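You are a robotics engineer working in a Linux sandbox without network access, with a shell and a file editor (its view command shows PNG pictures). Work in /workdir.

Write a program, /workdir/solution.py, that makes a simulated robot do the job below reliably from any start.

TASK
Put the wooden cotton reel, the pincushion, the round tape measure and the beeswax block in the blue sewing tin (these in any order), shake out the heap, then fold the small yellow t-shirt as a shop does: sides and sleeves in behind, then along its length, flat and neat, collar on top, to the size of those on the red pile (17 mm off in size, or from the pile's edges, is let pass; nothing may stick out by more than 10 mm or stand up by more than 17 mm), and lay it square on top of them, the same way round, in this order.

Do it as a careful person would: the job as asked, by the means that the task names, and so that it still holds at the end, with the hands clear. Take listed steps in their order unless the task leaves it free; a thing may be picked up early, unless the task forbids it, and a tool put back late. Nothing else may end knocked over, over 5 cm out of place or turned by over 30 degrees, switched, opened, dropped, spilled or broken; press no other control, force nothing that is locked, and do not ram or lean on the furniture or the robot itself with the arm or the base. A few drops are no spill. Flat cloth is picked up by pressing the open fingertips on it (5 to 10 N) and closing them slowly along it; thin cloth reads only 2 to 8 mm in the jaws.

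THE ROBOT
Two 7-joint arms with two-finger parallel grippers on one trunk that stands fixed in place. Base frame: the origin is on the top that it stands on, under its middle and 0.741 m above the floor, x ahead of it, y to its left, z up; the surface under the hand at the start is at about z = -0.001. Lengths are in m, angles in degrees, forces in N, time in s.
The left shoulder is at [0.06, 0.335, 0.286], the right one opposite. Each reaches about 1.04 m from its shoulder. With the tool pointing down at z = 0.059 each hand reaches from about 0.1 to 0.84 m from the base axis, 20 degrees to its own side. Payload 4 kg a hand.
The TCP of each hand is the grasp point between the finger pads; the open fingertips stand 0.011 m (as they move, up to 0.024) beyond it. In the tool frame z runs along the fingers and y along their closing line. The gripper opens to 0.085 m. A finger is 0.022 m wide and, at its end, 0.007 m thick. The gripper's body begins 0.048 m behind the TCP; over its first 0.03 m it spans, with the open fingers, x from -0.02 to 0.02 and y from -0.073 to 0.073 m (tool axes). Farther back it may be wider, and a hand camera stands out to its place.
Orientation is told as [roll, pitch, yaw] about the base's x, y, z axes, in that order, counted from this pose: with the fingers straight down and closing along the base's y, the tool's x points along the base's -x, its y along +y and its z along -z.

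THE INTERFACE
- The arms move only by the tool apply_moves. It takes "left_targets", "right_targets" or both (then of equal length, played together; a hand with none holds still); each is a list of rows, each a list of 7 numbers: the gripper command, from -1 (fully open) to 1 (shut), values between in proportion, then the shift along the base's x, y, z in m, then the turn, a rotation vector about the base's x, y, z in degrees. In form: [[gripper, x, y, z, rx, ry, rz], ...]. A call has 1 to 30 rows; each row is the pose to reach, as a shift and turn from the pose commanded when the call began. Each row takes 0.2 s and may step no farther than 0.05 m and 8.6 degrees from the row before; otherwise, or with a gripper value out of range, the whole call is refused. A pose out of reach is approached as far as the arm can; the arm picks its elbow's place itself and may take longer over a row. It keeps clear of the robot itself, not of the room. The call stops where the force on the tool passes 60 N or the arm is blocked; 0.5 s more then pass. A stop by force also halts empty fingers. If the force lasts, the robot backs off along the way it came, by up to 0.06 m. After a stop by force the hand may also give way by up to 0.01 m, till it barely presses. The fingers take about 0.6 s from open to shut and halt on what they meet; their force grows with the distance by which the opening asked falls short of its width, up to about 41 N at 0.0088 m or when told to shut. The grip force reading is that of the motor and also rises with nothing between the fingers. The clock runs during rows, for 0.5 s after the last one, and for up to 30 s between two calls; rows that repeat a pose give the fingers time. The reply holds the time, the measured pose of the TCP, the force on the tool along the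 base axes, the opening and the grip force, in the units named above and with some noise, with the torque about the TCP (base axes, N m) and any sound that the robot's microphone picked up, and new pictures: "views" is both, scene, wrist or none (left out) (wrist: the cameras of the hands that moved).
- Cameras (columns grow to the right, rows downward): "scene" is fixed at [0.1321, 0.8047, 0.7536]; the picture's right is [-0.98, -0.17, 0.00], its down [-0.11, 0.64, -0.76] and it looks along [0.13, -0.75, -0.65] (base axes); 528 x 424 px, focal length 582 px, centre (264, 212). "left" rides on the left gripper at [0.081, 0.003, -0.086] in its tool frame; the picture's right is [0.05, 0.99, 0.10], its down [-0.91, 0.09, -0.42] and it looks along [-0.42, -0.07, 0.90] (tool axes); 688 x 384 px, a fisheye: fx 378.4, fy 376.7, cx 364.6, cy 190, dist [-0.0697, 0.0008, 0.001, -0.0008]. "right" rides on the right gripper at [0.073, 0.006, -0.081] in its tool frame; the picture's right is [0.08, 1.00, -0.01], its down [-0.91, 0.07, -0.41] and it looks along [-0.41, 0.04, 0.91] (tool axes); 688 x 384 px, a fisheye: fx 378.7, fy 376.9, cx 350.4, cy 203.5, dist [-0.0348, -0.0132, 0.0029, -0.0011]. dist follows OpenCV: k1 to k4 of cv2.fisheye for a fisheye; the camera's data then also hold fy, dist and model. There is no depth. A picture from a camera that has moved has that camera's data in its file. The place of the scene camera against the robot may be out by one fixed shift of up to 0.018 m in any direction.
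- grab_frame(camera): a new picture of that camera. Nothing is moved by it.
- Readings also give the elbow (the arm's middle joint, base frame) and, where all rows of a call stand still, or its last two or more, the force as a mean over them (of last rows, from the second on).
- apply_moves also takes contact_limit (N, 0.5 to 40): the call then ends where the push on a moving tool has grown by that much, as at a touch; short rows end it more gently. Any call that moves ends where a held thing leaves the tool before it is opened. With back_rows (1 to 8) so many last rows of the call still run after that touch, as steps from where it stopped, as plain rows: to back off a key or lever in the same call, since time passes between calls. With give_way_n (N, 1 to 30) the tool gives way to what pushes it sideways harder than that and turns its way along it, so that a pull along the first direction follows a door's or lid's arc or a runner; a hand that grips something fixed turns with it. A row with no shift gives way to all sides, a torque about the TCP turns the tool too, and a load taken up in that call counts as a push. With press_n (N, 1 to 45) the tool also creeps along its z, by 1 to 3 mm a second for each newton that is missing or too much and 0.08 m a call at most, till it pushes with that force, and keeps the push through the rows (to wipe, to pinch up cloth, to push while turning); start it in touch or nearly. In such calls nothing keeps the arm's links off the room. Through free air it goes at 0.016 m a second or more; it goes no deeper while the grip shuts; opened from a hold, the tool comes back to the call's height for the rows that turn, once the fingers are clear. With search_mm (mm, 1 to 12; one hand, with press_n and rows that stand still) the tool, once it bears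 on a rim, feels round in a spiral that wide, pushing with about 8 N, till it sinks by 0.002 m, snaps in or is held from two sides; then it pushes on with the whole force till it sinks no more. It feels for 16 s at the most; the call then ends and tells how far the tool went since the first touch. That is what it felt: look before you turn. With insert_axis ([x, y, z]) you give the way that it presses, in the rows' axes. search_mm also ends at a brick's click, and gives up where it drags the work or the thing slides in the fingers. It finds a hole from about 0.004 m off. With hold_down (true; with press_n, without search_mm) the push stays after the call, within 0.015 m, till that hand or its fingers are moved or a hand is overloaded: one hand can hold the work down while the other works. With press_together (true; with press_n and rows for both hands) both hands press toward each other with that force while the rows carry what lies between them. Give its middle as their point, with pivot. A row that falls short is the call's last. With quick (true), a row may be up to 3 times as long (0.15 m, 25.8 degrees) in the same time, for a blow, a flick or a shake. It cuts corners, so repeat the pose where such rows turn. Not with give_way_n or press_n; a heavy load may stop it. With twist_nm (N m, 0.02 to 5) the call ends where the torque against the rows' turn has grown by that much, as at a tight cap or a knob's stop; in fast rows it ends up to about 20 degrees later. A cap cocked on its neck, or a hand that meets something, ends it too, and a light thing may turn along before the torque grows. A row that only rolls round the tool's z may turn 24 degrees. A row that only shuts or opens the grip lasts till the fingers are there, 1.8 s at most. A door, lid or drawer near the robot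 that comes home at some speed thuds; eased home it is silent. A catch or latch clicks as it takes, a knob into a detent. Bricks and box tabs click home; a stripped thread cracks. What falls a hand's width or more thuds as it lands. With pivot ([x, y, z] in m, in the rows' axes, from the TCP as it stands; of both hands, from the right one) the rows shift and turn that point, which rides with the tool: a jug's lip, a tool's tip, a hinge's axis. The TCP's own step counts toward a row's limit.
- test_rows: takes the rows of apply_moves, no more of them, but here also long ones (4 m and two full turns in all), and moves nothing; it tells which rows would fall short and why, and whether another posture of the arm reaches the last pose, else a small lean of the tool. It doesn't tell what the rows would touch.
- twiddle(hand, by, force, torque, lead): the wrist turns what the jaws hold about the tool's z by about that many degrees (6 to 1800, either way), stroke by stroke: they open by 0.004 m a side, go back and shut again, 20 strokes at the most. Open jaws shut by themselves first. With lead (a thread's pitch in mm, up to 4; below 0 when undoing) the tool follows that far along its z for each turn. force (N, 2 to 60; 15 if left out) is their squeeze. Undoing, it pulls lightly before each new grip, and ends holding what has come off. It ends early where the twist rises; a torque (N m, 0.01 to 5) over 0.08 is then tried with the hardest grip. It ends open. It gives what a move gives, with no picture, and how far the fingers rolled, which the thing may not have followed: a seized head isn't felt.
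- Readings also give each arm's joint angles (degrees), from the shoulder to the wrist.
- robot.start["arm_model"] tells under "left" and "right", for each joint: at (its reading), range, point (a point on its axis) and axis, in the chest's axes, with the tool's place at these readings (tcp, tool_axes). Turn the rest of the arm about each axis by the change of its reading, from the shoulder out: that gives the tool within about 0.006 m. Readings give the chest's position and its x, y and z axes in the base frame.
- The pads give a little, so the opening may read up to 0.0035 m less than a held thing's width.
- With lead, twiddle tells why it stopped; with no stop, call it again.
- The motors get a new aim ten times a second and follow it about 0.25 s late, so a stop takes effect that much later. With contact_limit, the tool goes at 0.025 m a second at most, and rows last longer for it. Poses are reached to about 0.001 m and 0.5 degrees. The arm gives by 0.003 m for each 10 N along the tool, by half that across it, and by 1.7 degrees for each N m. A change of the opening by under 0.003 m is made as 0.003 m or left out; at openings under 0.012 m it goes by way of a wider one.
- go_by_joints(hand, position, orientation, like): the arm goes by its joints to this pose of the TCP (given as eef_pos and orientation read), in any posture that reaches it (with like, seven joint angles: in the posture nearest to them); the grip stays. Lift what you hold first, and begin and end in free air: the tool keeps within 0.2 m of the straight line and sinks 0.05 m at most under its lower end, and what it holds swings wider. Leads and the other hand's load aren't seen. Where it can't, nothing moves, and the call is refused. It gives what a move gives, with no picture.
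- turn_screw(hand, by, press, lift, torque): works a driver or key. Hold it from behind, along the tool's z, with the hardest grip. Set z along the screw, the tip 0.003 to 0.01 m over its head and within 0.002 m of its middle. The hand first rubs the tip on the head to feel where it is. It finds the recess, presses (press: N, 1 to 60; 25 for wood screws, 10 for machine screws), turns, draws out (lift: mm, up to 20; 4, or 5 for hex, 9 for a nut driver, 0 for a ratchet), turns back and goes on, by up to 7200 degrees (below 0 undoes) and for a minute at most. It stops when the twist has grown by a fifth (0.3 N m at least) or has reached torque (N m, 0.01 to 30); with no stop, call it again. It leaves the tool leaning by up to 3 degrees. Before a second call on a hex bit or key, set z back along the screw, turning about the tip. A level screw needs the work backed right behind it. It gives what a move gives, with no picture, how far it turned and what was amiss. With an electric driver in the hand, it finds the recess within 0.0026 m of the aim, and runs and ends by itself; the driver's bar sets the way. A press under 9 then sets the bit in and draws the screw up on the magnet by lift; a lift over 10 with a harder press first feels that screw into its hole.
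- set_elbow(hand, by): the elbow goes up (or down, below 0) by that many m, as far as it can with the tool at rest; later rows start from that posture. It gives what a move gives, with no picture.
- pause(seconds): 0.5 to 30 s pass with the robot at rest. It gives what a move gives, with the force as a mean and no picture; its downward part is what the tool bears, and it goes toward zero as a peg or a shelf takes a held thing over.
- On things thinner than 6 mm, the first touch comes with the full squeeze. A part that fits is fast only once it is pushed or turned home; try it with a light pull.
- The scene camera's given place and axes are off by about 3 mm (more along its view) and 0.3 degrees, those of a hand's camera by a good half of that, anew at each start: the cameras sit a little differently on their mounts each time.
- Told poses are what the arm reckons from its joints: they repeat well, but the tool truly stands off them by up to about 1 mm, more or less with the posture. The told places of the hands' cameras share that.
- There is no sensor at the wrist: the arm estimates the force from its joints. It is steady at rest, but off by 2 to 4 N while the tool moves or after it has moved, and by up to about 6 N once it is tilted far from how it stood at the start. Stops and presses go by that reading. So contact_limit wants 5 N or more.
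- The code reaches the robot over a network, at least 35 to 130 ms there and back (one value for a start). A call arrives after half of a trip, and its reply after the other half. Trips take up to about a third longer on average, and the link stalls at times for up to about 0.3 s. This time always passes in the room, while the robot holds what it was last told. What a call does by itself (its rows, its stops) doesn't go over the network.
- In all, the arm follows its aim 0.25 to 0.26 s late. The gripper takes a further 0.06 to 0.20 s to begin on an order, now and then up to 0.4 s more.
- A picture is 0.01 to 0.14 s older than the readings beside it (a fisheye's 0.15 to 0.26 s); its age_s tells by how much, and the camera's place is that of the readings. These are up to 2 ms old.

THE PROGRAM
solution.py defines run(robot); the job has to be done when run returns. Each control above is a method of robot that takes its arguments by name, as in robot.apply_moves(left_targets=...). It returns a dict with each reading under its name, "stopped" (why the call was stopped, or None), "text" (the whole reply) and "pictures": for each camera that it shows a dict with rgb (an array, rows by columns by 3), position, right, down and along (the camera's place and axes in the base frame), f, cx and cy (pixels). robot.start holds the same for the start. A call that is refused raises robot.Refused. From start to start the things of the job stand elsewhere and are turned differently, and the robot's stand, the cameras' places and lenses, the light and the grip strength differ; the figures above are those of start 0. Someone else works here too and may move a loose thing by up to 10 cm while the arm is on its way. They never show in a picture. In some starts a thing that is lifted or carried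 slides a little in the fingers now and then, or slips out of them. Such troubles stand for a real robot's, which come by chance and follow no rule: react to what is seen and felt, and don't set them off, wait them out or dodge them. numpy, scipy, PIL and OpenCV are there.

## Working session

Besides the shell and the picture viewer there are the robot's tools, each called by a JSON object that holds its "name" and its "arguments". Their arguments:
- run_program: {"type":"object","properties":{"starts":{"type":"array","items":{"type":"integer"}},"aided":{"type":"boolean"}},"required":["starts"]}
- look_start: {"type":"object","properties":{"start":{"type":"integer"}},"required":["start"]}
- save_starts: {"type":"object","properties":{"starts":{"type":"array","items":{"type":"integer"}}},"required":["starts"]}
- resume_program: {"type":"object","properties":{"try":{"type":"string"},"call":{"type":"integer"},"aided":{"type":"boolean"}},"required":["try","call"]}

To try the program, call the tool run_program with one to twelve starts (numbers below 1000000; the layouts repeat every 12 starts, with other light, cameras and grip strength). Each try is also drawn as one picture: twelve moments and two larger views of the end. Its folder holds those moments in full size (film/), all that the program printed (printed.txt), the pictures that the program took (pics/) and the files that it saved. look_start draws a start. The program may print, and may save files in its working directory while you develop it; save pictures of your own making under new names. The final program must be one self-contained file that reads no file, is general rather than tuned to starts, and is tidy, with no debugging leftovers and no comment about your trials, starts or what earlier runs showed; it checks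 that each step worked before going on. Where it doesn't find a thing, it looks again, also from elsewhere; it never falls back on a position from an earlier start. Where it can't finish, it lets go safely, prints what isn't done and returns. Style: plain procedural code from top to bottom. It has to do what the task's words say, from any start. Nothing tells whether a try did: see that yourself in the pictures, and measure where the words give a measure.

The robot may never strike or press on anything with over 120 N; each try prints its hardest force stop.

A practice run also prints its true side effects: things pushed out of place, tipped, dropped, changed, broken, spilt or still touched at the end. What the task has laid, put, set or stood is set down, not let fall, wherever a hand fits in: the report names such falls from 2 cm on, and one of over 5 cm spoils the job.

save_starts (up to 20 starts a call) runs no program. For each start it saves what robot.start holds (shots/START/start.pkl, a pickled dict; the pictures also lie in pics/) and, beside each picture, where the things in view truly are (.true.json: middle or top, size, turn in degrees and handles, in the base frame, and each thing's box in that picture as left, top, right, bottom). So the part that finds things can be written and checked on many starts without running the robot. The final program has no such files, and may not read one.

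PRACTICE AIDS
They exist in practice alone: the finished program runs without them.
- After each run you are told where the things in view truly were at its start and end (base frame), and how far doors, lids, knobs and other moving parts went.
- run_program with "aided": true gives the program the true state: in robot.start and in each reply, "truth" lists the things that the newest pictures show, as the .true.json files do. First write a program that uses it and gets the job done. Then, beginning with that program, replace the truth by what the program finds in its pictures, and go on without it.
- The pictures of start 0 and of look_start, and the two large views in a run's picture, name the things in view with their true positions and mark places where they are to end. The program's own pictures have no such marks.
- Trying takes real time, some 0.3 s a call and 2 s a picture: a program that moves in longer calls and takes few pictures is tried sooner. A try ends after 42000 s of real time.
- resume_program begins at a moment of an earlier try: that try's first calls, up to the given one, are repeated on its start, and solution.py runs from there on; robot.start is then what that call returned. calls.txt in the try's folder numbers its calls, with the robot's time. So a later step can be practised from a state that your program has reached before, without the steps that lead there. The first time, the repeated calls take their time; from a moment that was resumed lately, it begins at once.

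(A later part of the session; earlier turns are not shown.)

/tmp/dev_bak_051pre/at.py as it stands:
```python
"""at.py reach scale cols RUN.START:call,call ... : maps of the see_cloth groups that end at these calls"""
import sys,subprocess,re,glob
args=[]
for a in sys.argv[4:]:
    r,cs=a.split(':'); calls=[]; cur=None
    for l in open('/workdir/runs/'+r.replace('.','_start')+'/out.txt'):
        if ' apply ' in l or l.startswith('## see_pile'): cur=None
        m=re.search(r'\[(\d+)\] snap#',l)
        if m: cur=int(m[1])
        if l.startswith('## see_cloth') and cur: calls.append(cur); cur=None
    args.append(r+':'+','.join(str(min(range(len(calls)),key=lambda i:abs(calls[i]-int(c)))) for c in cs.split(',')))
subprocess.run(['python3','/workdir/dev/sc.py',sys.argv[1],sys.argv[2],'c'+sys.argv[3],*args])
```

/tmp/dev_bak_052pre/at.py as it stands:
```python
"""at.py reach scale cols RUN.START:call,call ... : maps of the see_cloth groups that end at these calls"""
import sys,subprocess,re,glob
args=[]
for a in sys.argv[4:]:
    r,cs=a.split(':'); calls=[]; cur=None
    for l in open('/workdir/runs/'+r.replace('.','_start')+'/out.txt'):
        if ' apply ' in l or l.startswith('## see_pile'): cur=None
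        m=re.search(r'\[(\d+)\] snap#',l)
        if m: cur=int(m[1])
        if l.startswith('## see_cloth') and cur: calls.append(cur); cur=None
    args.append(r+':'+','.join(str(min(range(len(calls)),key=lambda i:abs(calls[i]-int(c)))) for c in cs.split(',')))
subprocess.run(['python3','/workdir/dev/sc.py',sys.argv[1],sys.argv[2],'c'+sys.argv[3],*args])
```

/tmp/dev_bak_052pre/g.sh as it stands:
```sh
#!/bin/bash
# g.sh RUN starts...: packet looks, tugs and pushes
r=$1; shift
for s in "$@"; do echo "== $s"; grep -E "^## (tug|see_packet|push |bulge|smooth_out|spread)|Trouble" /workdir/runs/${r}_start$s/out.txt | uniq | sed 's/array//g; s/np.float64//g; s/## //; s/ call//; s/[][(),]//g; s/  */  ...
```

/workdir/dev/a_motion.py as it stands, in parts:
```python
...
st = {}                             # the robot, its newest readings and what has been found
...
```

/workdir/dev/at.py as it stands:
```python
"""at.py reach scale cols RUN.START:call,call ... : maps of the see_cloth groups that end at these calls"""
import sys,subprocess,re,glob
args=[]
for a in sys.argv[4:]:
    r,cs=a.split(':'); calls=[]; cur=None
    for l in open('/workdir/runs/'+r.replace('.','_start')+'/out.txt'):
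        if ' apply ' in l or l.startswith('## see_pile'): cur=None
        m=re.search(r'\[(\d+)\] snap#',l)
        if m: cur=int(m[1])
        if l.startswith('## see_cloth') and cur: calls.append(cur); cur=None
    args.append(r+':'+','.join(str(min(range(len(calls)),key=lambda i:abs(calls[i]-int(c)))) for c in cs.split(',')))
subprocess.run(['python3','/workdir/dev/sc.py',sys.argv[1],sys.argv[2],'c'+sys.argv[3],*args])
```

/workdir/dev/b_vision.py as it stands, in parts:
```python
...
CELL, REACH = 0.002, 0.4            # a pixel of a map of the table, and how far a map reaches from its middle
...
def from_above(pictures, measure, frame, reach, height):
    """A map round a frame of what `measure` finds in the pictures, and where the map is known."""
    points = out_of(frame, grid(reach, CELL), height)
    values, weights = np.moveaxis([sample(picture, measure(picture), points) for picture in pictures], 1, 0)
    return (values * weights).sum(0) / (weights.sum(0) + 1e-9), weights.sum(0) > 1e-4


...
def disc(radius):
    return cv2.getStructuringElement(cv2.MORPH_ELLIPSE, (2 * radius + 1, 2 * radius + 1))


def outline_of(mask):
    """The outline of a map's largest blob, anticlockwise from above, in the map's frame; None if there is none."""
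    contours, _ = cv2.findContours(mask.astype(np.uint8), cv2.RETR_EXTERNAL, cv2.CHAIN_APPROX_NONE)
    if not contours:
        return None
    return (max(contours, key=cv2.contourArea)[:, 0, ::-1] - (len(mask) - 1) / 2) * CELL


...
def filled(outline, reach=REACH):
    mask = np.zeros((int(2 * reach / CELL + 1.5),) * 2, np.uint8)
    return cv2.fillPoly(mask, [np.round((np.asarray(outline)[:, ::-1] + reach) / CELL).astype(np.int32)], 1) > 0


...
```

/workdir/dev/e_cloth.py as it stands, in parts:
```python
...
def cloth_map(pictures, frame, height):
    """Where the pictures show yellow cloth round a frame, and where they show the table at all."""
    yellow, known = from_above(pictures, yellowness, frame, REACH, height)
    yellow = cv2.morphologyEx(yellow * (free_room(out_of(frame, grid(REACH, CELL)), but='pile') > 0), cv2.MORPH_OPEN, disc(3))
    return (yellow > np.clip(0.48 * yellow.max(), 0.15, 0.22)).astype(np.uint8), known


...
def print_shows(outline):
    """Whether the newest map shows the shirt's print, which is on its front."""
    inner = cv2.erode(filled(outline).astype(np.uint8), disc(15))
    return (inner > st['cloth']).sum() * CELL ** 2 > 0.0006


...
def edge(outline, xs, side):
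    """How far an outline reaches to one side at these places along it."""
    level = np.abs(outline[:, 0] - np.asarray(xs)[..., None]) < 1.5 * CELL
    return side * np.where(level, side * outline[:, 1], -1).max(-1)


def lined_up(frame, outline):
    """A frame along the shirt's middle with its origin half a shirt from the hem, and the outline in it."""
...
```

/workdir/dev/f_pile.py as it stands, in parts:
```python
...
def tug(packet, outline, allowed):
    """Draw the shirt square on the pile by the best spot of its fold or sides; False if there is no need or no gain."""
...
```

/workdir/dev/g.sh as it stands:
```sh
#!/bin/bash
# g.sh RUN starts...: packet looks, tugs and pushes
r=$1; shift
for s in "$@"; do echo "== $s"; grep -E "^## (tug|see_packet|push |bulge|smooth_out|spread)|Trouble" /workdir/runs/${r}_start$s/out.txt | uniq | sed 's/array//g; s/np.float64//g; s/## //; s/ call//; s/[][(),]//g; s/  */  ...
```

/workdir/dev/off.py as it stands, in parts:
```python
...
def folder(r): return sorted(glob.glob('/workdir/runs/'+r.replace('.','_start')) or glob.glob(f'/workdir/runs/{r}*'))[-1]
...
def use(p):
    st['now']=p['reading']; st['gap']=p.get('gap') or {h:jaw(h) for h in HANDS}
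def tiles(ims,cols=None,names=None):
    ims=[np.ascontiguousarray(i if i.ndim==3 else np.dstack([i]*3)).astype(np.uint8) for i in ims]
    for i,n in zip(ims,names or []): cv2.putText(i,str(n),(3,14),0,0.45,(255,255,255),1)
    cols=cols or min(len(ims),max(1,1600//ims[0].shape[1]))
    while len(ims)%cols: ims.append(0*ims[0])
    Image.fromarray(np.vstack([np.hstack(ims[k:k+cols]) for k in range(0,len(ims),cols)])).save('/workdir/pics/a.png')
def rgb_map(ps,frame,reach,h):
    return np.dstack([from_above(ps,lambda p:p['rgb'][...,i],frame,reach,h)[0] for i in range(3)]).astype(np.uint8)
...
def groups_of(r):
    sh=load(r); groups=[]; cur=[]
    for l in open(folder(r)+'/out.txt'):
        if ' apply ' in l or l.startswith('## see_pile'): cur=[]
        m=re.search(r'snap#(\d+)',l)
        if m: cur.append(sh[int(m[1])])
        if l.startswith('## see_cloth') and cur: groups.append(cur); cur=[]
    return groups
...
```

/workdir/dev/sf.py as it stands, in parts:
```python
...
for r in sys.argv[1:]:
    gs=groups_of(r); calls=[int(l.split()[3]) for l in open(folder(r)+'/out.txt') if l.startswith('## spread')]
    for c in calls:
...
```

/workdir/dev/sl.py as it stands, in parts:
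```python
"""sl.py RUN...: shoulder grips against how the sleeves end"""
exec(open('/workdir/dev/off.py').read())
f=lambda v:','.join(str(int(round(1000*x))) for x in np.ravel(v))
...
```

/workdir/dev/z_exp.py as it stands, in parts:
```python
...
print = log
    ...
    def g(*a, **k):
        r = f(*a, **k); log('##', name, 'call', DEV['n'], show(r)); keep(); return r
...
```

```bash
cd /workdir && for s in 133 134 135 138; do echo -n "$s: "; grep -E "^## (see_cloth|spread|tug)|^Trouble" runs/056_start$s/out.txt | awk '{printf "%s ", $1=="Trouble"?"TROUBLE":($2=="spread"?"S":($2=="tug"?"DRAW":$4))}' | cut -c1-260; echo; done
```

```text
133: 73 92 102 115 130 S 147 161 TROUBLE 165 175 186 TROUBLE 192 202 213 227 S 244 255 265 270 287 DRAW 299 DRAW 309 DRAW 319 DRAW 329 361 367 374 375 409 427 459 496 506 

134: 71 89 97 111 124 S 138 151 165 TROUBLE 167 176 TROUBLE 199 208 221 237 S 249 261 271 278 284 DRAW 304 313 317 DRAW 329 DRAW 341 345 379 387 395 414 448 482 486 496 

135: 78 92 100 114 129 S 142 156 169 176 199 DRAW 214 DRAW 226 DRAW 238 247 257 259 296 304 312 TROUBLE 314 318 327 TROUBLE 334 343 TROUBLE 350 359 TROUBLE 366 375 TROUBLE 

138: 83 102 112 126 140 S 152 163 173 178 207 DRAW 223 DRAW 233 DRAW 245 DRAW 257 DRAW 269 278 286 290 324 DRAW 336 370 DRAW 382 416 TROUBLE 418 422 432 TROUBLE 453 464 477 TROUBLE 483 493 506 520 S 532 543 553 558 583 DRAW 599 DRAW 611 621 628 629 665 684 725 763 
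```

```bash
cd /workdir && python3 dev/at.py 0.28 1.1 5 056.133:115,130,147,161,186 056.134:111,124,138,151,165 056.135:129,142,156,169,176 056.138:140,152,163,173,178
```

```text
(no output)
```

View /workdir/pics/a.png

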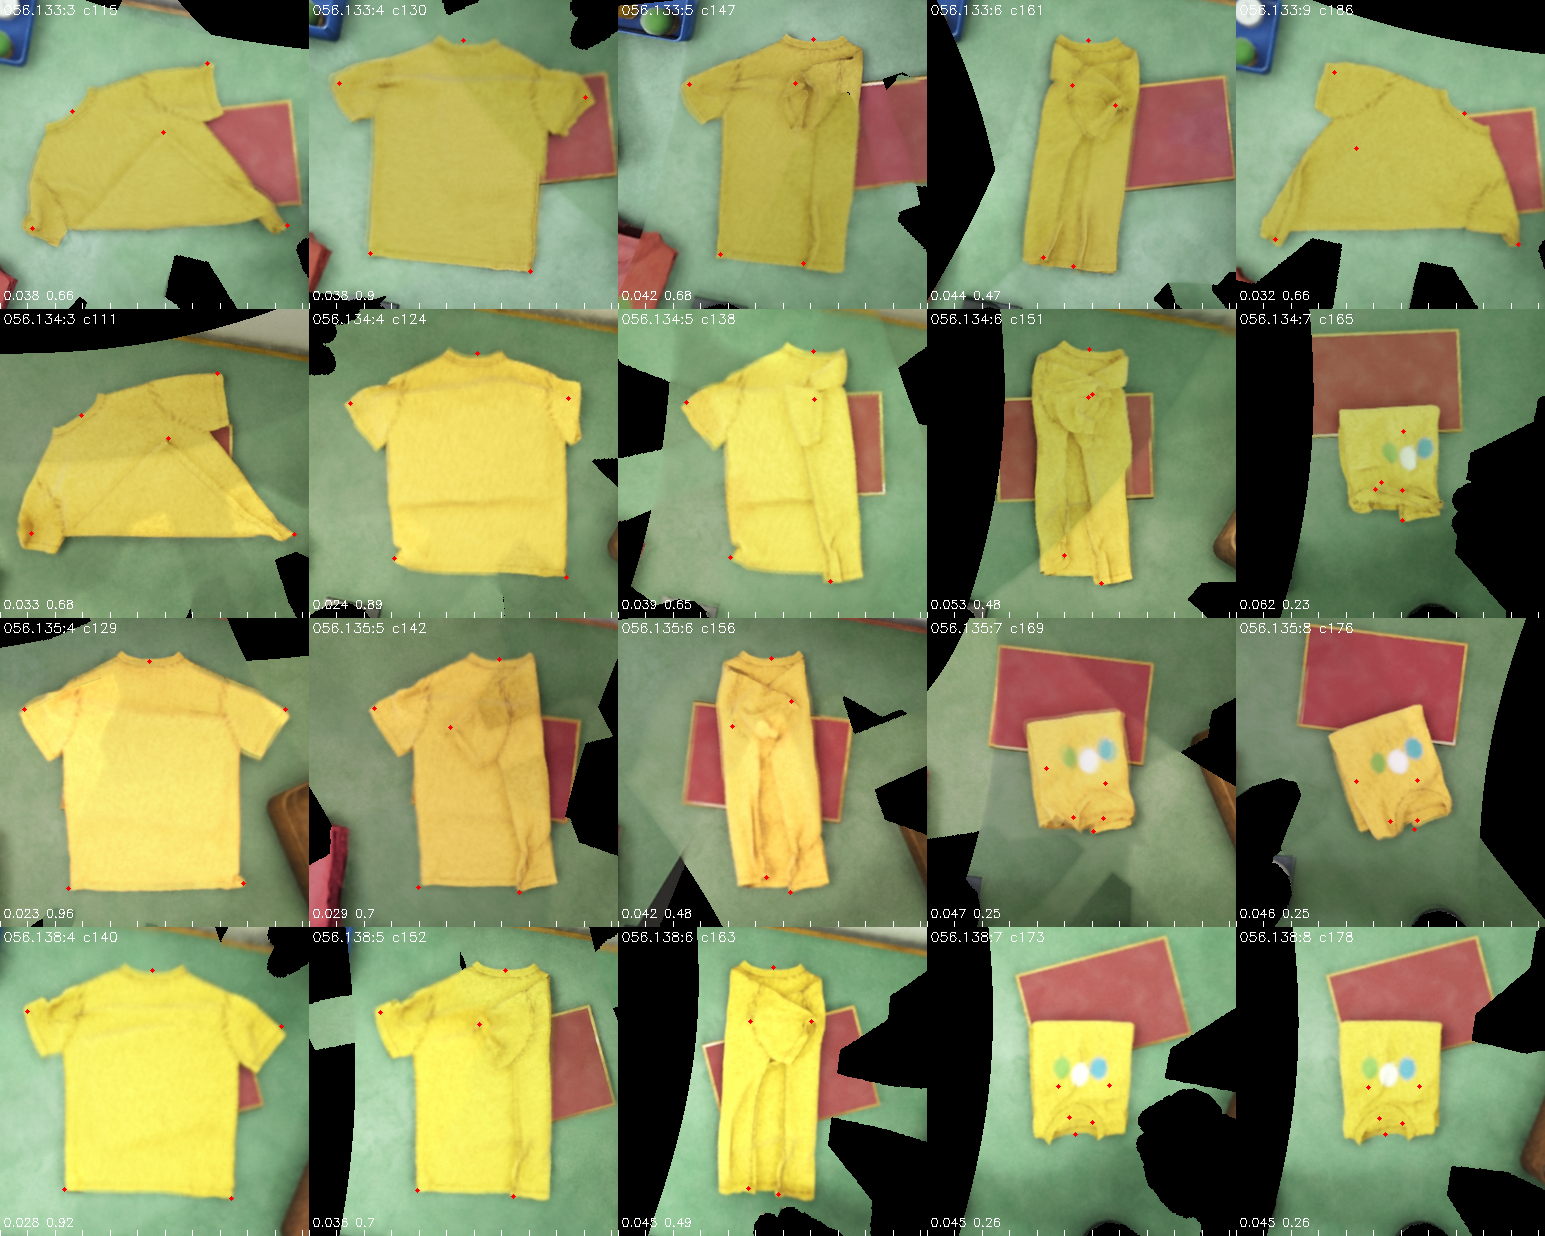

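```bash
cd /workdir && dev/g.sh 056 135 138 | cut -c1-900; python3 dev/at.py 0.17 1.5 6 056.135:214,238,259,296,304,312 056.138:223,269,290,324,370,416 056.135:314,327,343,359,366,375
```

```text
== 135
spread 129 ;S 169 .083 -.385 -171 .219 .185;S 176 .056 -.386 -161 .22 .185;bulge 176 .004 .092 . -.002;push 185 -.032 .002 -5;push 193 -.003 -.029 -21;S 199 .159 -.33 -143 .221 .181;tug .246 -.265 -.06 . 180. ;S 214 .028 -.021 -12 .208 .178;tug -.054 .047 -.098 .048 179.488;S 226 .019 -.006 2 .239 .197;tug -.1 .01 -.107 .019 179.708;S 238 .001 . -1 .24 .196;push 243 .006 -.03 339;S 247 -.009 .001 1 .236 .196;push 253 -.008 .002 359;S 257 .007 .005 -3 .237 .2 ;S 259 . . -1 .236 .198;S 296 -.002 .002 -1 .235 .198;bulge 296 .115 .064 -.01 . ;S 304 -.004 .003 -1 .23 .2 ;bulge 304 .069 -.101 . .009;S 312 -.004 .003 -1 .23 .198;bulge 312 .064 -.1 . .007;smooth_out 312 ;bulge 312 .064 -.1 . .007;T is not of the size of the red ones;T the arms do not reach;T the cloth left a hand;

== 138
spread 140 ;S 173 .069 -.427 179 .224 .192;S 178 .07 -.428 -180 .225 .187;bulge 178 -.088 .093 . -.004;push 187 -.049 .024 -12;push 195 -.001 -.027 -38;push 201 -. -.025 320;S 207 .312 -.263 -140 .224 .188;tug .397 -.192 -.06 . 180. ;S 223 .025 -.022 -12 .217 .18 ;tug -.063 .048 -.105 .047 177.024;S 233 -.002 -.015 -1 .22 .181;tug .01 .074 .01 .078 89.814;S 245 .002 -.01 -1 .223 .199;tug -.006 .088 -.009 .084 89.542;S 257 .001 -.011 -1 .222 .199;tug .003 .086 .001 .082 89.608;S 269 .001 -.01 -1 .222 .202;push 274 .002 -.047 329;S 278 -.003 -.003 -2 .221 .201;push 282 -.001 .008 359;S 286 .005 -. 0 .224 .198;S 290 . -.009 0 .222 .2 ;S 324 -. -.01 0 .224 .198;bulge 324 .068 -.099 . .004;smooth_out 324 ;tug -. .088 -. .085 90.156;S 336 .001 -.009 1 .224 .203;S 370 .002 -.01 0 .226 .2 ;bulge 370 .064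 -.1 . .003;smooth_out 370 ;tug -.009 .09 -.01 .086 90.121;S 382 .001 -.008 1 .223 .205;S 416
```

View /workdir/pics/a.png

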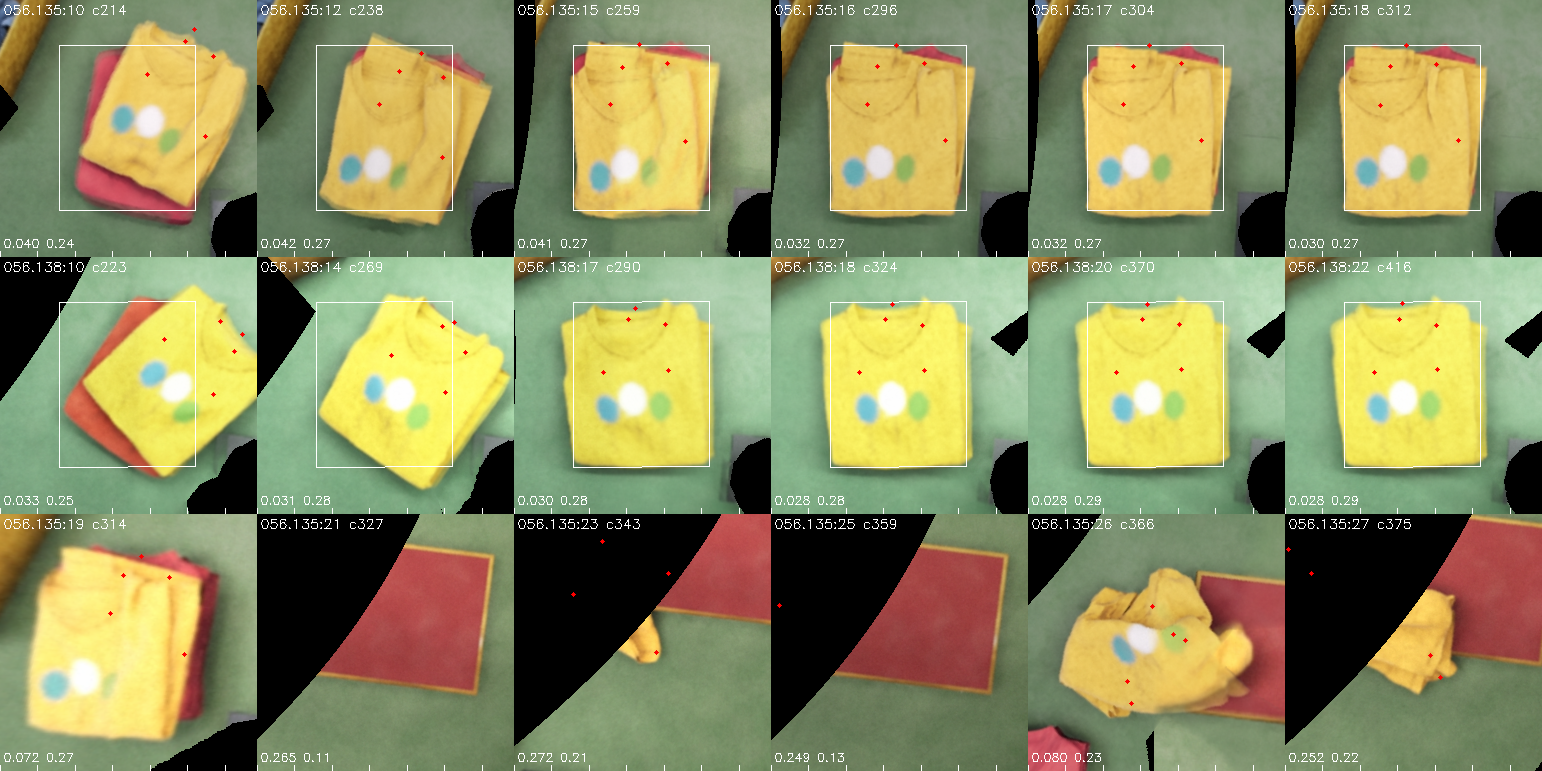

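```bash
cd /workdir && cat > dev/tg.py <<'E'
import sys,glob,re,numpy as np
num=lambda s:[float(x) for x in re.findall(r'-?\d+\.?\d*(?:e-?\d+)?',s)]
rows=[]
for r in sys.argv[1:]:
  for d in sorted(glob.glob(f'/workdir/runs/{r}_*')):
    last=None; tug=None
    for l in open(d+'/out.txt'):
        if l.startswith('@@'): break
        if l.startswith('## see_packet'):
            v=num(l)
            if tug and last and abs(last[1])<0.12 and abs(last[2])<0.1:
                rows.append((abs(abs(tug[4])-90)<45,f"{d[-12:].replace('_start','.'):>9} c{v[0]:.0f} at {1000*tug[0]:4.0f},{1000*tug[1]:4.0f} -> {1000*tug[2]:4.0f},{1000*tug[3]:4.0f} | before {1000*last[1]:3.0f},{1000*last[2]:3.0f},{last[3]:3.0f} {1000*last[4]:.0f}x{1000*last[5]:.0f} after {1000*v[1]:3.0f},{1000*v[2]:3.0f},{v[3]:3.0f} {1000*v[4]:.0f}x{1000*v[5]:.0f}"))
            last=v; tug=None
        if l.startswith('## see_stack'): last=num(l)
        if l.startswith('## tug'): tug=num(l)
for side in (1,0):
    print('SIDE' if side else 'FOLD'); [print(s) for k,s in rows if k==side]
E
python3 dev/tg.py 052 055 056
```

```text
SIDE
  052.116 c205 at   34,  92 ->   35,  81 | before  -7, -2, -1 230x188 after  -3, -2, -1 229x187
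  052.116 c262 at   33,  90 ->   35,  81 | before  -8, -2,  0 230x188 after  -3, -3, -1 231x189
  052.116 c319 at   35,  90 ->   36,  81 | before  -7, -3, -1 231x190 after  -2, -4, -1 233x189
  /052.50 c243 at   40,-106 ->   38,-100 | before  -5,  4,  3 231x218 after  -6, -1,  3 232x220
  /052.50 c255 at  -70,  90 ->  -63,  81 | before  -6, -1,  3 232x220 after  -5, -1,  2 229x220
  /052.50 c271 at   32, 108 ->   34,  97 | before  -5, -1,  2 229x220 after  -4, -1,  2 231x220
  056.133 c319 at  -48,  72 ->  -59,  74 | before  12,-13,  0 222x172 after  12, -7,  1 225x184
  056.138 c245 at   10,  74 ->   10,  78 | before  -2,-15, -1 220x181 after   2,-10, -1 223x199
  056.138 c257 at   -6,  88 ->   -9,  84 | before   2,-10, -1 223x199 after   1,-11, -1 222x199
  056.138 c269 at    3,  86 ->    1,  82 | before   1,-11, -1 222x199 after   1,-10, -1 222x202
  056.138 c336 at   -0,  88 ->   -0,  85 | before  -0,-10,  0 224x198 after   1, -9,  1 224x203
  056.138 c382 at   -9,  90 ->  -10,  86 | before   2,-10,  0 226x200 after   1, -8,  1 223x205
  056.140 c241 at   18,  74 ->   20,  73 | before  -4,-11, -1 224x179 after   2, -4,  0 226x184
FOLD
  052.116 c194 at  -72, -24 -> -106, -21 | before  36,  8,  6 226x188 after  -7, -2, -1 230x188
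  /052.48 c203 at  -66,   2 -> -103,  10 | before  44, -6,  1 215x171 after   1,  1,  0 220x172
  /052.49 c288 at  -72,  13 -> -106,   9 | before  40, -2, -2 226x173 after   4,  7,  4 226x172
  /052.49 c298 at -102, -50 ->  -99, -48 | before   4,  7,  4 226x172 after   2,  6,  2 226x171
  /052.50 c223 at  -64,  10 -> -108,  11 | before  50, -5, -3 225x210 after  -5,  4,  3 231x218
  /052.50 c601 at  -64,  -5 -> -100,  -8 | before  42,  5,  0 207x187 after  13,  1, -1 244x188
  /052.50 c613 at -112,  -7 -> -111, -10 | before  13,  1, -1 244x188 after   3,  0, -1 248x187
  /052.50 c633 at -122,  13 -> -111,  12 | before   3,  0, -1 248x187 after   3,  0, -1 246x187
  /052.51 c244 at  -69,  18 -> -103,  22 | before  39, -7, -3 219x174 after   4,  1,  2 225x178
  /052.53 c213 at  -68,  33 -> -103,  40 | before  36,-17, -5 215x178 after   8, -5,  2 221x183
  /052.54 c223 at  -78,  18 ->  -97,  20 | before  28, -7, -2 216x183 after  -1, -1, -1 219x185
  /052.54 c519 at  -48,  10 -> -103, -12 | before  61,  9, -5 215x177 after  -1,  2,  3 227x178
  /052.57 c213 at  -52,  29 ->  -98,  29 | before  48,-14, -7 215x177 after  13,  5,  6 226x175
  /052.58 c239 at  -68,  -0 -> -108,  -0 | before  46,  0,  0 222x184 after  -2,  1,  0 230x186
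  /052.59 c266 at  -64, -39 -> -104, -31 | before  39,  9, 10 226x190 after  -4,  1, -1 222x190
  /052.64 c210 at  -64,  -5 -> -102,  -1 | before  45, -0,  2 214x190 after   3, -0,  1 227x192
  055.120 c204 at  -62, -20 -> -100, -20 | before  41,  8,  4 218x168 after   2,  3,  1 225x169
  055.121 c225 at  -68, -33 -> -102, -30 | before  36, 11,  8 220x177 after  -4,  5, -1 221x179
  055.122 c231 at  -68,  11 -> -105,  19 | before  43,-11, -1 223x184 after  17,-12,  1 230x181
  055.122 c243 at  -98,  37 -> -103,  48 | before  17,-12,  1 230x181 after   4, -4,  2 231x183
  055.123 c215 at  -66,  24 ->  -94,  31 | before  34,-12, -4 210x182 after   5, -0,  3 236x182
  055.124 c266 at  -64,  12 ->  -99,  20 | before  41,-11, -2 217x177 after   9, -1,  3 231x184
  055.125 c193 at  -66,  10 -> -104,  10 | before  44, -4, -2 220x186 after   8, -5, -3 223x184
  055.125 c203 at  -98,  40 ->  -97,  39 | before   8, -5, -3 223x184 after   7, -3, -1 226x185
  055.126 c256 at  -57,  38 ->  -97,  52 | before  39,-23, -7 214x191 after  16, -8,  3 219x183
  055.126 c268 at  -94,  17 ->  -98,  28 | before  16, -8,  3 219x183 after   3, -2, -1 218x183
  055.127 c260 at  -78,  -6 -> -104,   0 | before  34, -0,  3 222x199 after  -3,  2,  1 233x197
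  055.128 c212 at  -68, -29 -> -100, -29 | before  35, 11,  6 218x179 after   2,  0, -2 223x187
  055.129 c203 at  -72,  26 -> -100,  29 | before  32,-11, -4 215x174 after  13, -1,  5 228x179
  055.129 c213 at  -94, -31 ->  -99, -21 | before  13, -1,  5 228x179 after   2,  0,  0 226x178
  055.130 c206 at  -68,   1 -> -102,   2 | before  40, -0, -1 217x181 after   3,  1,  0 226x184
  055.131 c303 at  -70, -17 -> -104, -21 | before  38, 10,  3 219x177 after  -1,  2, -3 226x177
  056.132 c186 at  -74,  -1 -> -110,  -1 | before  43, -0,  0 228x176 after  -6,  0,  0 228x176
  056.133 c309 at  -69,  41 ->  -97,  47 | before  30,-18, -6 212x175 after  12,-13,  0 222x172
  056.133 c329 at -100,  22 -> -100,  28 | before  12, -7,  1 225x184 after  11, -7,  1 229x187
  056.134 c329 at  -58,  17 -> -106,  17 | before  52,-12, -5 227x175 after   5,  1,  7 231x178
  056.134 c341 at  -98, -62 ->  -99, -50 | before   5,  1,  7 231x178 after   3,  1,  4 233x180
  056.135 c226 at  -54,  47 ->  -98,  48 | before  36,-23,-12 208x178 after  19, -6,  2 239x197
  056.135 c238 at -100,  10 -> -107,  19 | before  19, -6,  2 239x197 after   1,  0, -1 240x196
  056.136 c236 at  -70,  -3 -> -105, -11 | before  41,  6,  0 218x170 after  -5,  1,  0 224x168
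  056.137 c230 at  -62,  23 ->  -97,  31 | before  39,-15, -5 211x176 after   2, -1,  1 217x179
  056.138 c233 at  -63,  48 -> -105,  47 | before  28,-28,-15 217x180 after  -2,-15, -1 220x181
  056.138 c611 at  -67,  49 ->  -99,  49 | before  30,-16, -8 215x186 after   3, -8, -1 218x184
  056.139 c264 at  -80,  23 -> -102,  20 | before  28, -5, -4 223x179 after   5, -5, -1 230x178
  056.140 c229 at  -68,  15 -> -104,  19 | before  40,-11, -3 216x177 after  -4,-11, -1 224x179
  056.141 c228 at  -56,  30 -> -106,  30 | before  52,-13, -7 229x185 after  -2,  2,  3 232x187
  056.142 c216 at  -70,  25 -> -106,  28 | before  38,-12, -4 220x180 after   7, -2,  3 223x183
  056.143 c285 at  -58, -26 ->  -99, -30 | before  45, 14,  5 217x181 after   1, -2, -2 226x186
```

```bash
cd /workdir && cat > dev/cr.py <<'E'
exec(open('/workdir/dev/off.py').read())
xs=np.array([-0.18,-0.1,-0.02,0.06,0.12,0.17])
A=[]
for r in sys.argv[1:]:
    gs=groups_of(r); calls=[g[-1]['call'] for g in gs]
    for l in open(folder(r)+'/out.txt'):
        if l.startswith('## spread'):
            k=calls.index(int(l.split()[3]))
            def o(k,f,h): use(gs[k][-1]); st['cloth']=cloth_map(gs[k],f,h)[0]; return outline_of(st['cloth'])
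            frame,ol=lined_up(st['place'],o(k,st['place'],0.004))
            o1=o(k+1,frame,0.01); o2=o(k+2,frame,0.01)
            e1=edge(o1,xs,-1); e2=edge(o2,xs,-1); e3=edge(o2,xs,1)
            A.append([e1,e2,e3,e3-e2])
            print(r,'sleeves',(1000*np.r_[ol[:,1].min(),ol[:,1].max()]).round(),'first',(1000*e1).round(),'then',(1000*e2).round(),(1000*e3).round(),'w',(1000*(e3-e2)).round())
A=1000*np.array(A); print(np.median(A,0).round()); print(A.std(0).round())
E
python3 dev/cr.py 055.{120..131} 056.{132..143} | sed 's/\. / /g; s/\.]/]/g'
```

```text
055.120 sleeves [-229  231] first [-84 -92 -96 -90 -84 -80] then [-86 -90 -90 -84 -80 -76] [70 74 74 76 78 74] w [156 164 164 160 158 150]
055.121 sleeves [-230  245] first [-86 -92 -90 -86 -82 -80] then [-90 -92 -92 -86 -88 -80] [78 80 80 76 80 74] w [168 172 172 162 168 154]
055.122 sleeves [-237  245] first [-96 -90 -86 -84 -80 -72] then [-90 -86 -90 -90 -98 -92] [90 90 84 80 82 70] w [180 176 174 170 180 162]
055.123 sleeves [-257  231] first [-80 -82 -82 -76 -78 -76] then [-86 -86 -86 -84 -84 -80] [84 92 94 92 90 84] w [170 178 180 176 174 164]
055.124 sleeves [-243  249] first [-104 -108 -100  -96  -88  -82] then [-104 -108 -102  -96 -104  -86] [52 68 70 66 66 66] w [156 176 172 162 170 152]
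055.125 sleeves [-202  240] first [-80 -86 -90 -86 -88 -80] then [-78 -84 -86 -86 -94 -84] [94 92 92 88 86 80] w [172 176 178 174 180 164]
055.126 sleeves [-235  238] first [-90 -92 -88 -82 -84 -80] then [-86 -92 -92 -96 -96 -88] [86 84 86 76 78 76] w [172 176 178 172 174 164]
055.127 sleeves [-262  221] first [-82 -84 -84 -82 -86 -80] then [-82 -80 -88 -90 -96 -90] [86 92 94 88 82 78] w [168 172 182 178 178 168]
055.128 sleeves [-247  231] first [-88 -90 -88 -90 -86 -80] then [-84 -88 -90 -88 -86 -80] [84 86 82 80 82 70] w [168 174 172 168 168 150]
055.129 sleeves [-239  239] first [-88 -88 -90 -90 -92 -84] then [-88 -86 -86 -86 -88 -82] [74 84 84 82 82 76] w [162 170 170 168 170 158]
055.130 sleeves [-251  241] first [-88 -90 -84 -80 -84 -74] then [-82 -84 -82 -82 -78 -70] [90 96 92 88 92 90] w [172 180 174 170 170 160]
055.131 sleeves [-256  235] first [-78 -88 -88 -84 -86 -82] then [-78 -88 -90 -88 -88 -84] [86 86 82 84 88 84] w [164 174 172 172 176 168]
056.132 sleeves [-234  246] first [-88 -90 -86 -84 -86 -80] then [-82 -84 -88 -88 -94 -88] [80 84 84 80 84 76] w [162 168 172 168 178 164]
056.133 sleeves [-235  246] first [-80 -80 -82 -82 -78 -80] then [-84 -84 -86 -88 -94 -90] [86 86 82 78 68 68] w [170 170 168 166 162 158]
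056.133 sleeves [-194  245] first [-84 -86 -88 -90 -96 -86] then [-86 -86 -92 -92 -94 -90] [82 80 80 74 72 70] w [168 166 172 166 166 160]
056.134 sleeves [-202  233] first [-78 -80 -80 -76 -76 -76] then [-78 -78 -82 -90 -88 -92] [88 92 88 82 86 80] w [166 170 170 172 174 172]
056.134 sleeves [-218  218] first [-92 -88 -84 -80 -80 -72] then [-90 -84 -82 -90 -96 -86] [78 80 76 74 76 68] w [168 164 158 164 172 154]
056.135 sleeves [-265  232] first [-92 -86 -88 -84 -84 -82] then [-90 -84 -82 -78 -78 -76] [78 86 86 86 90 88] w [168 170 168 164 168 164]
056.136 sleeves [-245  247] first [-78 -94 -92 -90 -86 -84] then [-80 -90 -86 -84 -86 -84] [76 84 80 82 78 76] w [156 174 166 166 164 160]
056.137 sleeves [-237  249] first [-88 -92 -90 -86 -88 -84] then [-88 -90 -88 -82 -86 -82] [80 80 78 78 82 76] w [168 170 166 160 168 158]
056.138 sleeves [-239  242] first [-88 -86 -84 -78 -78 -74] then [-88 -86 -86 -86 -94 -86] [88 92 88 88 86 84] w [176 178 174 174 180 170]
056.138 sleeves [-244  245] first [-82 -80 -80 -78 -78 -76] then [-82 -82 -88 -88 -90 -86] [90 94 92 88 84 80] w [172 176 180 176 174 166]
056.139 sleeves [-265  213] first [-82 -82 -82 -82 -88 -78] then [-82 -80 -80 -82 -88 -80] [78 90 94 92 88 88] w [160 170 174 174 176 168]
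056.140 sleeves [-231  241] first [ -88 -100  -88  -86  -82  -84] then [-86 -90 -88 -86 -86 -82] [88 80 76 76 76 78] w [174 170 164 162 162 160]
056.141 sleeves [-210  246] first [-74 -78 -72 -70 -70 -68] then [-74 -76 -80 -80 -86 -78] [104 102  98  98 100  96] w [178 178 178 178 186 174]
056.142 sleeves [-248  230] first [-86 -86 -84 -80 -82 -76] then [-88 -86 -84 -84 -84 -78] [84 92 98 94 90 82] w [172 178 182 178 174 160]
056.143 sleeves [-224  246] first [-88 -88 -86 -84 -84 -80] then [-88 -86 -84 -84 -86 -82] [88 88 86 84 84 80] w [176 174 170 168 170 162]
[[-86 -88 -86 -84 -84 -80]
 [-86 -86 -86 -86 -88 -84]
 [ 84  86  84  82  82  78]
 [168 174 172 168 172 162]]
[[6 6 5 5 5 4]
 [6 6 5 4 6 5]
 [9 7 7 7 7 7]
 [6 4 6 6 6 6]]
```

```bash
cd /workdir && sed -n 1,110p dev/b_vision.py
```

```text
# ---------------------------------------------------------------- pictures

CELL, REACH = 0.002, 0.4            # a pixel of a map of the table, and how far a map reaches from its middle


def project(picture, points):
    """Where points of the base frame lie in a hand camera's picture."""
    offset = np.asarray(points) - picture['position']
    x, y, z = offset @ picture['right'], offset @ picture['down'], offset @ picture['along']
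    radius = np.hypot(x, y) + 1e-9
    angle = np.minimum(np.arctan2(radius, z), 1.35)
    scale = angle * np.polyval([*picture['dist'][::-1], 1], angle * angle) / radius
    return np.stack([picture['cx'] + picture['f'] * x * scale, picture['cy'] + picture['fy'] * y * scale], -1)


def rays(picture, pixels):
    """The directions in which a hand camera sees these pixels."""
    flat = (np.asarray(pixels, float) - [picture['cx'], picture['cy']]) / [picture['f'], picture['fy']]
    angle = length(flat)
    for _ in range(8):
        angle = length(flat) / np.polyval([*picture['dist'][::-1], 1], angle * angle)
    across = unit(flat) @ np.array([picture['right'], picture['down']])
    return across * np.sin(angle)[..., None] + np.cos(angle)[..., None] * picture['along']


def on_level(picture, pixels, height):
    """Where these pixels lie if they are at this height above the table."""
    directions = rays(picture, pixels)
    return picture['position'] + directions * (st['table_z'] + height - picture['position'][2]) / np.minimum(directions[..., 2:], -0.01)


def robot_in(picture, hand):
    """The pixels that the robot's own parts hide."""
    hidden = np.zeros(picture['rgb'].shape[:2], np.uint8)
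    tip, axes = pose(hand)
    half = jaw(hand) / 2
    for side in (-1, 1):
        finger = [(x, side * y, z) for x in (-0.014, 0.014) for y, z in
                  ((half - 0.002, 0.002), (half + 0.01, 0.002), (half - 0.002, -0.055), (half + 0.024, -0.05))]
        knuckle = [(x, side * y, z) for x in (-0.022, 0.022) for y, z in
                   ((half - 0.002, -0.04), (half + 0.022, -0.04), (0, -0.1), (half + 0.035, -0.1))]
        for part in (finger, knuckle):
            cv2.fillConvexPoly(hidden, cv2.convexHull(project(picture, tip + part @ axes.T).astype(np.int32)), 1)
    links = [arm_balls(hand, joints(hand))[:12], arm_balls(OTHER[hand], joints(OTHER[hand]))]
    balls = np.vstack([MAST, *links, *((link[1:] + link[:-1]) / 2 for link in links)])
    sight = unit(balls[:, :3] - picture['position'])
    across = unit(np.cross(sight, [0.3, 0.5, 0.8]))
    rings = heading(np.arange(0, 360, 30))[:, :2] @ np.stack([across, np.cross(sight, across)], 1)
    for ring in project(picture, balls[:, None, :3] + rings * (balls[:, None, 3:] + 0.008))[sight @ picture['along'] > 0.2]:
        cv2.fillConvexPoly(hidden, ring.astype(np.int32), 1)
    return hidden > 0


def look(hand):
    """A new picture from a hand's camera."""
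    picture = dict(st['robot'].grab_frame(camera=hand)['pictures'][hand])
    picture['hidden'] = robot_in(picture, hand)
    return picture


def colours(picture):
    return np.moveaxis(cv2.GaussianBlur(picture['rgb'].astype(np.float32), (0, 0), 0.8) + 1, -1, 0)


def yellowness(picture):
    red, green, blue = colours(picture)
    return (np.minimum(red, green) - blue - 0.5 * np.maximum(0.7 * red - green, 0)) / (np.maximum(red, green) + 40)


def redness(picture):
    red, green, _ = colours(picture)
    return 4 * (red - green) / (red + green)


def greenness(picture):
    red, green, blue = colours(picture)
    return 2.5 * (green - (red + blue) / 2 - np.maximum(np.maximum(red, blue) - green, 0)) / green


def blueness(picture):
    red, green, blue = colours(picture)
    return 3 * (blue - np.maximum(red, green)) / blue


def whiteness(picture):
    return colours(picture).min(0) / 100 - 0.8


def creaminess(picture):
    red, green, blue = colours(picture)
    return np.minimum(red, green) / 100 - 0.7 - np.maximum(blue - green, 0) / 50


def not_table(picture):
    return 3 * np.maximum.reduce([redness(picture), blueness(picture), 3 * yellowness(picture) - 0.4]) - 0.3


def grid(reach, cell):
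    steps = cell * np.arange(-round(reach / cell), round(reach / cell) + 1)
    return np.stack(np.meshgrid(steps, steps, indexing='ij'), -1)


def sample(picture, values, points):
    """The values that a picture has at a grid of points, and how well it shows each of them."""
    pixels = project(picture, points).astype(np.float32)
    clear = cv2.distanceTransform(np.pad(~picture['hidden'][1:-1, 1:-1], 1).astype(np.uint8), cv2.DIST_L2, 3)
    steep = np.clip(unit(picture['position'] - points)[..., 2], 0, 1)
    weight = cv2.remap(np.clip((clear - 1) / 10, 0, 1), pixels, None, cv2.INTER_LINEAR) * steep ** 6
```

```bash
cd /workdir && cat > /tmp/pr.py <<'E'
exec(open('/workdir/dev/off.py').read())
def areas(g,f,h):
    use(g[-1]); st['cloth']=cloth_map(g,f,h)[0]; o=outline_of(st['cloth'])
    inner=cv2.erode(filled(o).astype(np.uint8),disc(15)); y=from_above(g,yellowness,f,REACH,h)
    inner2=cv2.erode(filled(o).astype(np.uint8),disc(8))>0
    med=np.median(y[0][inner2])
    return int((inner>st['cloth']).sum()*4), int((inner2&y[1]&(y[0]<0.55*med)).sum()*4), int((inner2&y[1]&(y[0]<0.65*med)).sum()*4)
for r in sys.argv[1:]:
    gs=groups_of(r); calls=[g[-1]['call'] for g in gs]; up=[]; down=[]
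    for l in open(folder(r)+'/out.txt'):
        if l.startswith('@@'): break
        if l.startswith('## spread'):
            k=calls.index(int(l.split()[3])); down+=[areas(gs[k-1],st['place'],0.008),areas(gs[k],st['place'],0.004)]; up.append(areas(gs[k+3],st['place'],0.012))
        if l.startswith('## see_packet') and int(l.split()[3]) in calls and len(up)<6:
            g=gs[calls.index(int(l.split()[3]))]; up.append(areas(g,np.r_[g[-1]['mid'][:2],0],g[-1]['level']))
    print(r,'down max',np.max(down,0),'up min',np.min(up,0),'med',np.median(up,0))
E
python3 /tmp/pr.py 055.{120..131} 056.{132..143}
```

```text
055.120 down max [0 0 0] up min [2500 2504 2772] med [2998. 2934. 3206.]
055.121 down max [0 0 0] up min [2772 2928 3144] med [2878. 3024. 3342.]
055.122 down max [0 0 0] up min [2096 2296 2456] med [2252. 2382. 2578.]
055.123 down max [0 0 0] up min [3048 3136 3432] med [3236. 3192. 3522.]
055.124 down max [0 0 0] up min [1752 1928 2348] med [2384. 2416. 3042.]
055.125 down max [0 0 0] up min [2284 2432 2680] med [2598. 2804. 3124.]
055.126 down max [0 0 0] up min [2312 2364 2728] med [2552. 2578. 2782.]
055.127 down max [0 0 0] up min [2128 2620 2896] med [2374. 2702. 3016.]
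055.128 down max [0 0 0] up min [2244 2164 2356] med [3404. 2860. 3320.]
055.129 down max [0 0 0] up min [2908 2904 3164] med [3180. 3050. 3350.]
055.130 down max [0 0 0] up min [2092 2148 2716] med [2334. 2384. 2810.]
055.131 down max [0 0 0] up min [2440 2572 2916] med [2510. 2782. 3084.]
056.132 down max [0 0 0] up min [2364 2416 2628] med [2444. 2526. 2740.]
056.133 down max [0 0 0] up min [0 0 0] med [3006. 3028. 3360.]
056.134 down max [0 0 0] up min [0 0 0] med [2024. 2388. 2826.]
056.135 down max [0 0 0] up min [1932 2408 2624] med [2216. 2590. 2732.]
056.136 down max [0 0 0] up min [2276 2240 2612] med [2574. 2578. 3124.]
056.137 down max [0 0 0] up min [2472 2632 2928] med [2920. 3162. 3524.]
056.138 down max [0 0 0] up min [2544 2824 3116] med [2724. 2956. 3340.]
056.139 down max [0 0 0] up min [2356 2872 3140] med [2538. 3234. 3540.]
056.140 down max [0 0 0] up min [2564 2552 2764] med [2768. 2706. 2938.]
056.141 down max [0 0 0] up min [2168 2236 2700] med [2412. 2446. 2844.]
056.142 down max [0 0 0] up min [2444 2448 2736] med [2722. 2730. 3008.]
056.143 down max [0 0 0] up min [1972 2032 2644] med [1998. 2118. 2684.]
```

```bash
cd /workdir && sed -n 110,207p dev/b_vision.py; cat > /tmp/pr2.py <<'E'
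exec(open('/workdir/dev/off.py').read())
gs=groups_of('056.134'); g=[g for g in gs if g[-1]['call']==165][0]; use(g[-1]); f=np.r_[g[-1]['mid'][:2],0]
st['cloth']=cloth_map(g,f,0.012)[0]; o=outline_of(st['cloth']); print(print_shows(o))
for k in (2,4,6,8): print(k,print_shows(outline_of(cv2.morphologyEx(filled(o).astype(np.uint8), cv2.MORPH_CLOSE, disc(k)))))
E
python3 /tmp/pr2.py
```

```text
    weight = cv2.remap(np.clip((clear - 1) / 10, 0, 1), pixels, None, cv2.INTER_LINEAR) * steep ** 6
    return cv2.remap(values.astype(np.float32), pixels, None, cv2.INTER_LINEAR), weight


def from_above(pictures, measure, frame, reach, height):
    """A map round a frame of what `measure` finds in the pictures, and where the map is known."""
    points = out_of(frame, grid(reach, CELL), height)
    values, weights = np.moveaxis([sample(picture, measure(picture), points) for picture in pictures], 1, 0)
    return (values * weights).sum(0) / (weights.sum(0) + 1e-9), weights.sum(0) > 1e-4


def read_cameras(start):
    """Each hand camera's data in its tool's frame, counted from the fingertips."""
    st['camera'] = {}
    for hand in HANDS:
        picture, (tip, axes) = start['pictures'][hand], pose(hand)
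        st['camera'][hand] = dict(picture, position=(picture['position'] - tip) @ axes,
                                  **{key: picture[key] @ axes for key in ('right', 'down', 'along')})


def in_sight(hand, q, points):
    """For each posture, which points the camera would see above the fingers and past the other arm and the mast."""
    camera, (tip, axes, _, _) = st['camera'][hand], kinematics(hand, q)
    pixels = project(camera, (points - tip[:, None]) @ axes)
    lowest = project(camera, [0.014, 0, 0])[1] - 6
    framed = (pixels > 8).all(-1) & (pixels < [camera['rgb'].shape[1] - 8, lowest]).all(-1)
    eye = (tip + axes @ camera['position'])[:, None]
    balls = np.vstack([MAST, arm_balls(OTHER[hand], joints(OTHER[hand])), arm_balls(hand, joints(hand))[:5]])
    to_balls, sight = balls[:, :3] - eye, points - eye
    along = np.clip(unit(sight) @ np.swapaxes(to_balls, 1, 2), 0, length(sight)[..., None])
    return framed & ((to_balls ** 2).sum(-1)[:, None] - along ** 2 > (balls[:, 3] + 0.012) ** 2).all(-1), sight


def view(points, heights=(0.42, 0.52, 0.6), most=2, enough=0.98, steep=1):
    """Pictures by the empty hands that together show these points; with more `steep`, from straighter above."""
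    pictures, wanted = [], np.ones(len(points), bool)
    while len(pictures) < most and wanted.mean() > 1 - enough:
        middle, choices = points[wanted].mean(0), []
        aside = np.vstack([np.zeros(3), *(far * heading(np.arange(0, 360, 45)) for far in (0.1, 0.22))])
        eyes = np.array([at(middle + shift, height) for shift in aside for height in heights for _ in range(12)])
        for hand in (hand for hand in HANDS if not holds(hand)):
            camera, other = st['camera'][hand], arm_balls(OTHER[hand], joints(OTHER[hand]))
            axes = np.tile([tool(facing) for facing in st['table'][2] + np.arange(0, 360, 30)], (len(eyes) // 12, 1, 1))
            swing = np.cross(axes @ rays(camera, [camera['cx'], 0.68 * camera['cy']]), unit(middle - eyes))
            axes = turn(unit(swing) * np.degrees(np.arcsin(length(swing)))[:, None]) @ axes
            q, there = postures(hand, eyes - axes @ camera['position'], axes, 0)
            cost = strain(hand, q, there, other) + np.abs(q - joints(hand)).max(1) / 60
            q, cost = np.vstack([joints(hand), q[cost < BARRED]]), np.r_[-1, cost[cost < BARRED]]
            seen, sight = in_sight(hand, q, points)
            cost += 40 * (1 - seen * np.abs(unit(sight)[..., 2]) ** steep)[:, wanted].mean(1) + 10 * length(sight).mean(1)
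            for i in np.argsort(cost)[:24]:
                direct = is_free(hand, joint_line(joints(hand), q[i]), other, (0, 0)).all()
                choices.append((cost[i] - 6 * direct, hand, q[i], seen[i]))
        for _, hand, q, seen in sorted(choices, key=lambda choice: choice[0]):
            if pictures and not (seen & wanted).any():
                return pictures
            if go_to_posture(hand, q):
                break
        pictures.append(look(hand))
        wanted &= ~in_sight(hand, joints(hand)[None], points)[0][0]
    return pictures


def disc(radius):
    return cv2.getStructuringElement(cv2.MORPH_ELLIPSE, (2 * radius + 1, 2 * radius + 1))


def outline_of(mask):
    """The outline of a map's largest blob, anticlockwise from above, in the map's frame; None if there is none."""
    contours, _ = cv2.findContours(mask.astype(np.uint8), cv2.RETR_EXTERNAL, cv2.CHAIN_APPROX_NONE)
    if not contours:
        return None
    return (max(contours, key=cv2.contourArea)[:, 0, ::-1] - (len(mask) - 1) / 2) * CELL


def area(outline):
    return cv2.contourArea(outline.astype(np.float32))


def filled(outline, reach=REACH):
    mask = np.zeros((int(2 * reach / CELL + 1.5),) * 2, np.uint8)
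    return cv2.fillPoly(mask, [np.round((np.asarray(outline)[:, ::-1] + reach) / CELL).astype(np.int32)], 1) > 0


def overlap(first, second):
    """The share that two outlines have in common."""
    first, second = filled(first), filled(second)
    return (first & second).sum() / max((first | second).sum(), 1)


def best_fit(outline, shape, most):
    """The frame, turned by no more than `most`, in which an outline is most like a shape."""
    middle, own = (grid(REACH, CELL)[filled(points)].mean(0) for points in (outline, shape))
    return max((shifted(np.r_[middle, yaw], *-own) for yaw in range(-most, most + 1, 3)), key=lambda frame: overlap(into(frame, outline), shape))


def likeness(outline, shape):
    return overlap(into(best_fit(outline, shape, 24), outline), shape)
False
2 False
4 False
6 False
8 False
```

```bash
cd /workdir && cat >> /tmp/pr2.py <<'E'
y=from_above(g,yellowness,f,REACH,0.012)[0]
tiles([rgb_map(g,f,REACH,0.012),np.clip(y*500,0,255),st['cloth']*150+filled(o)*100]+[cv2.resize(p['rgb'],(401,401)) for p in g],4)
E
python3 /tmp/pr2.py
```

```text
False
2 False
4 False
6 False
8 False
```

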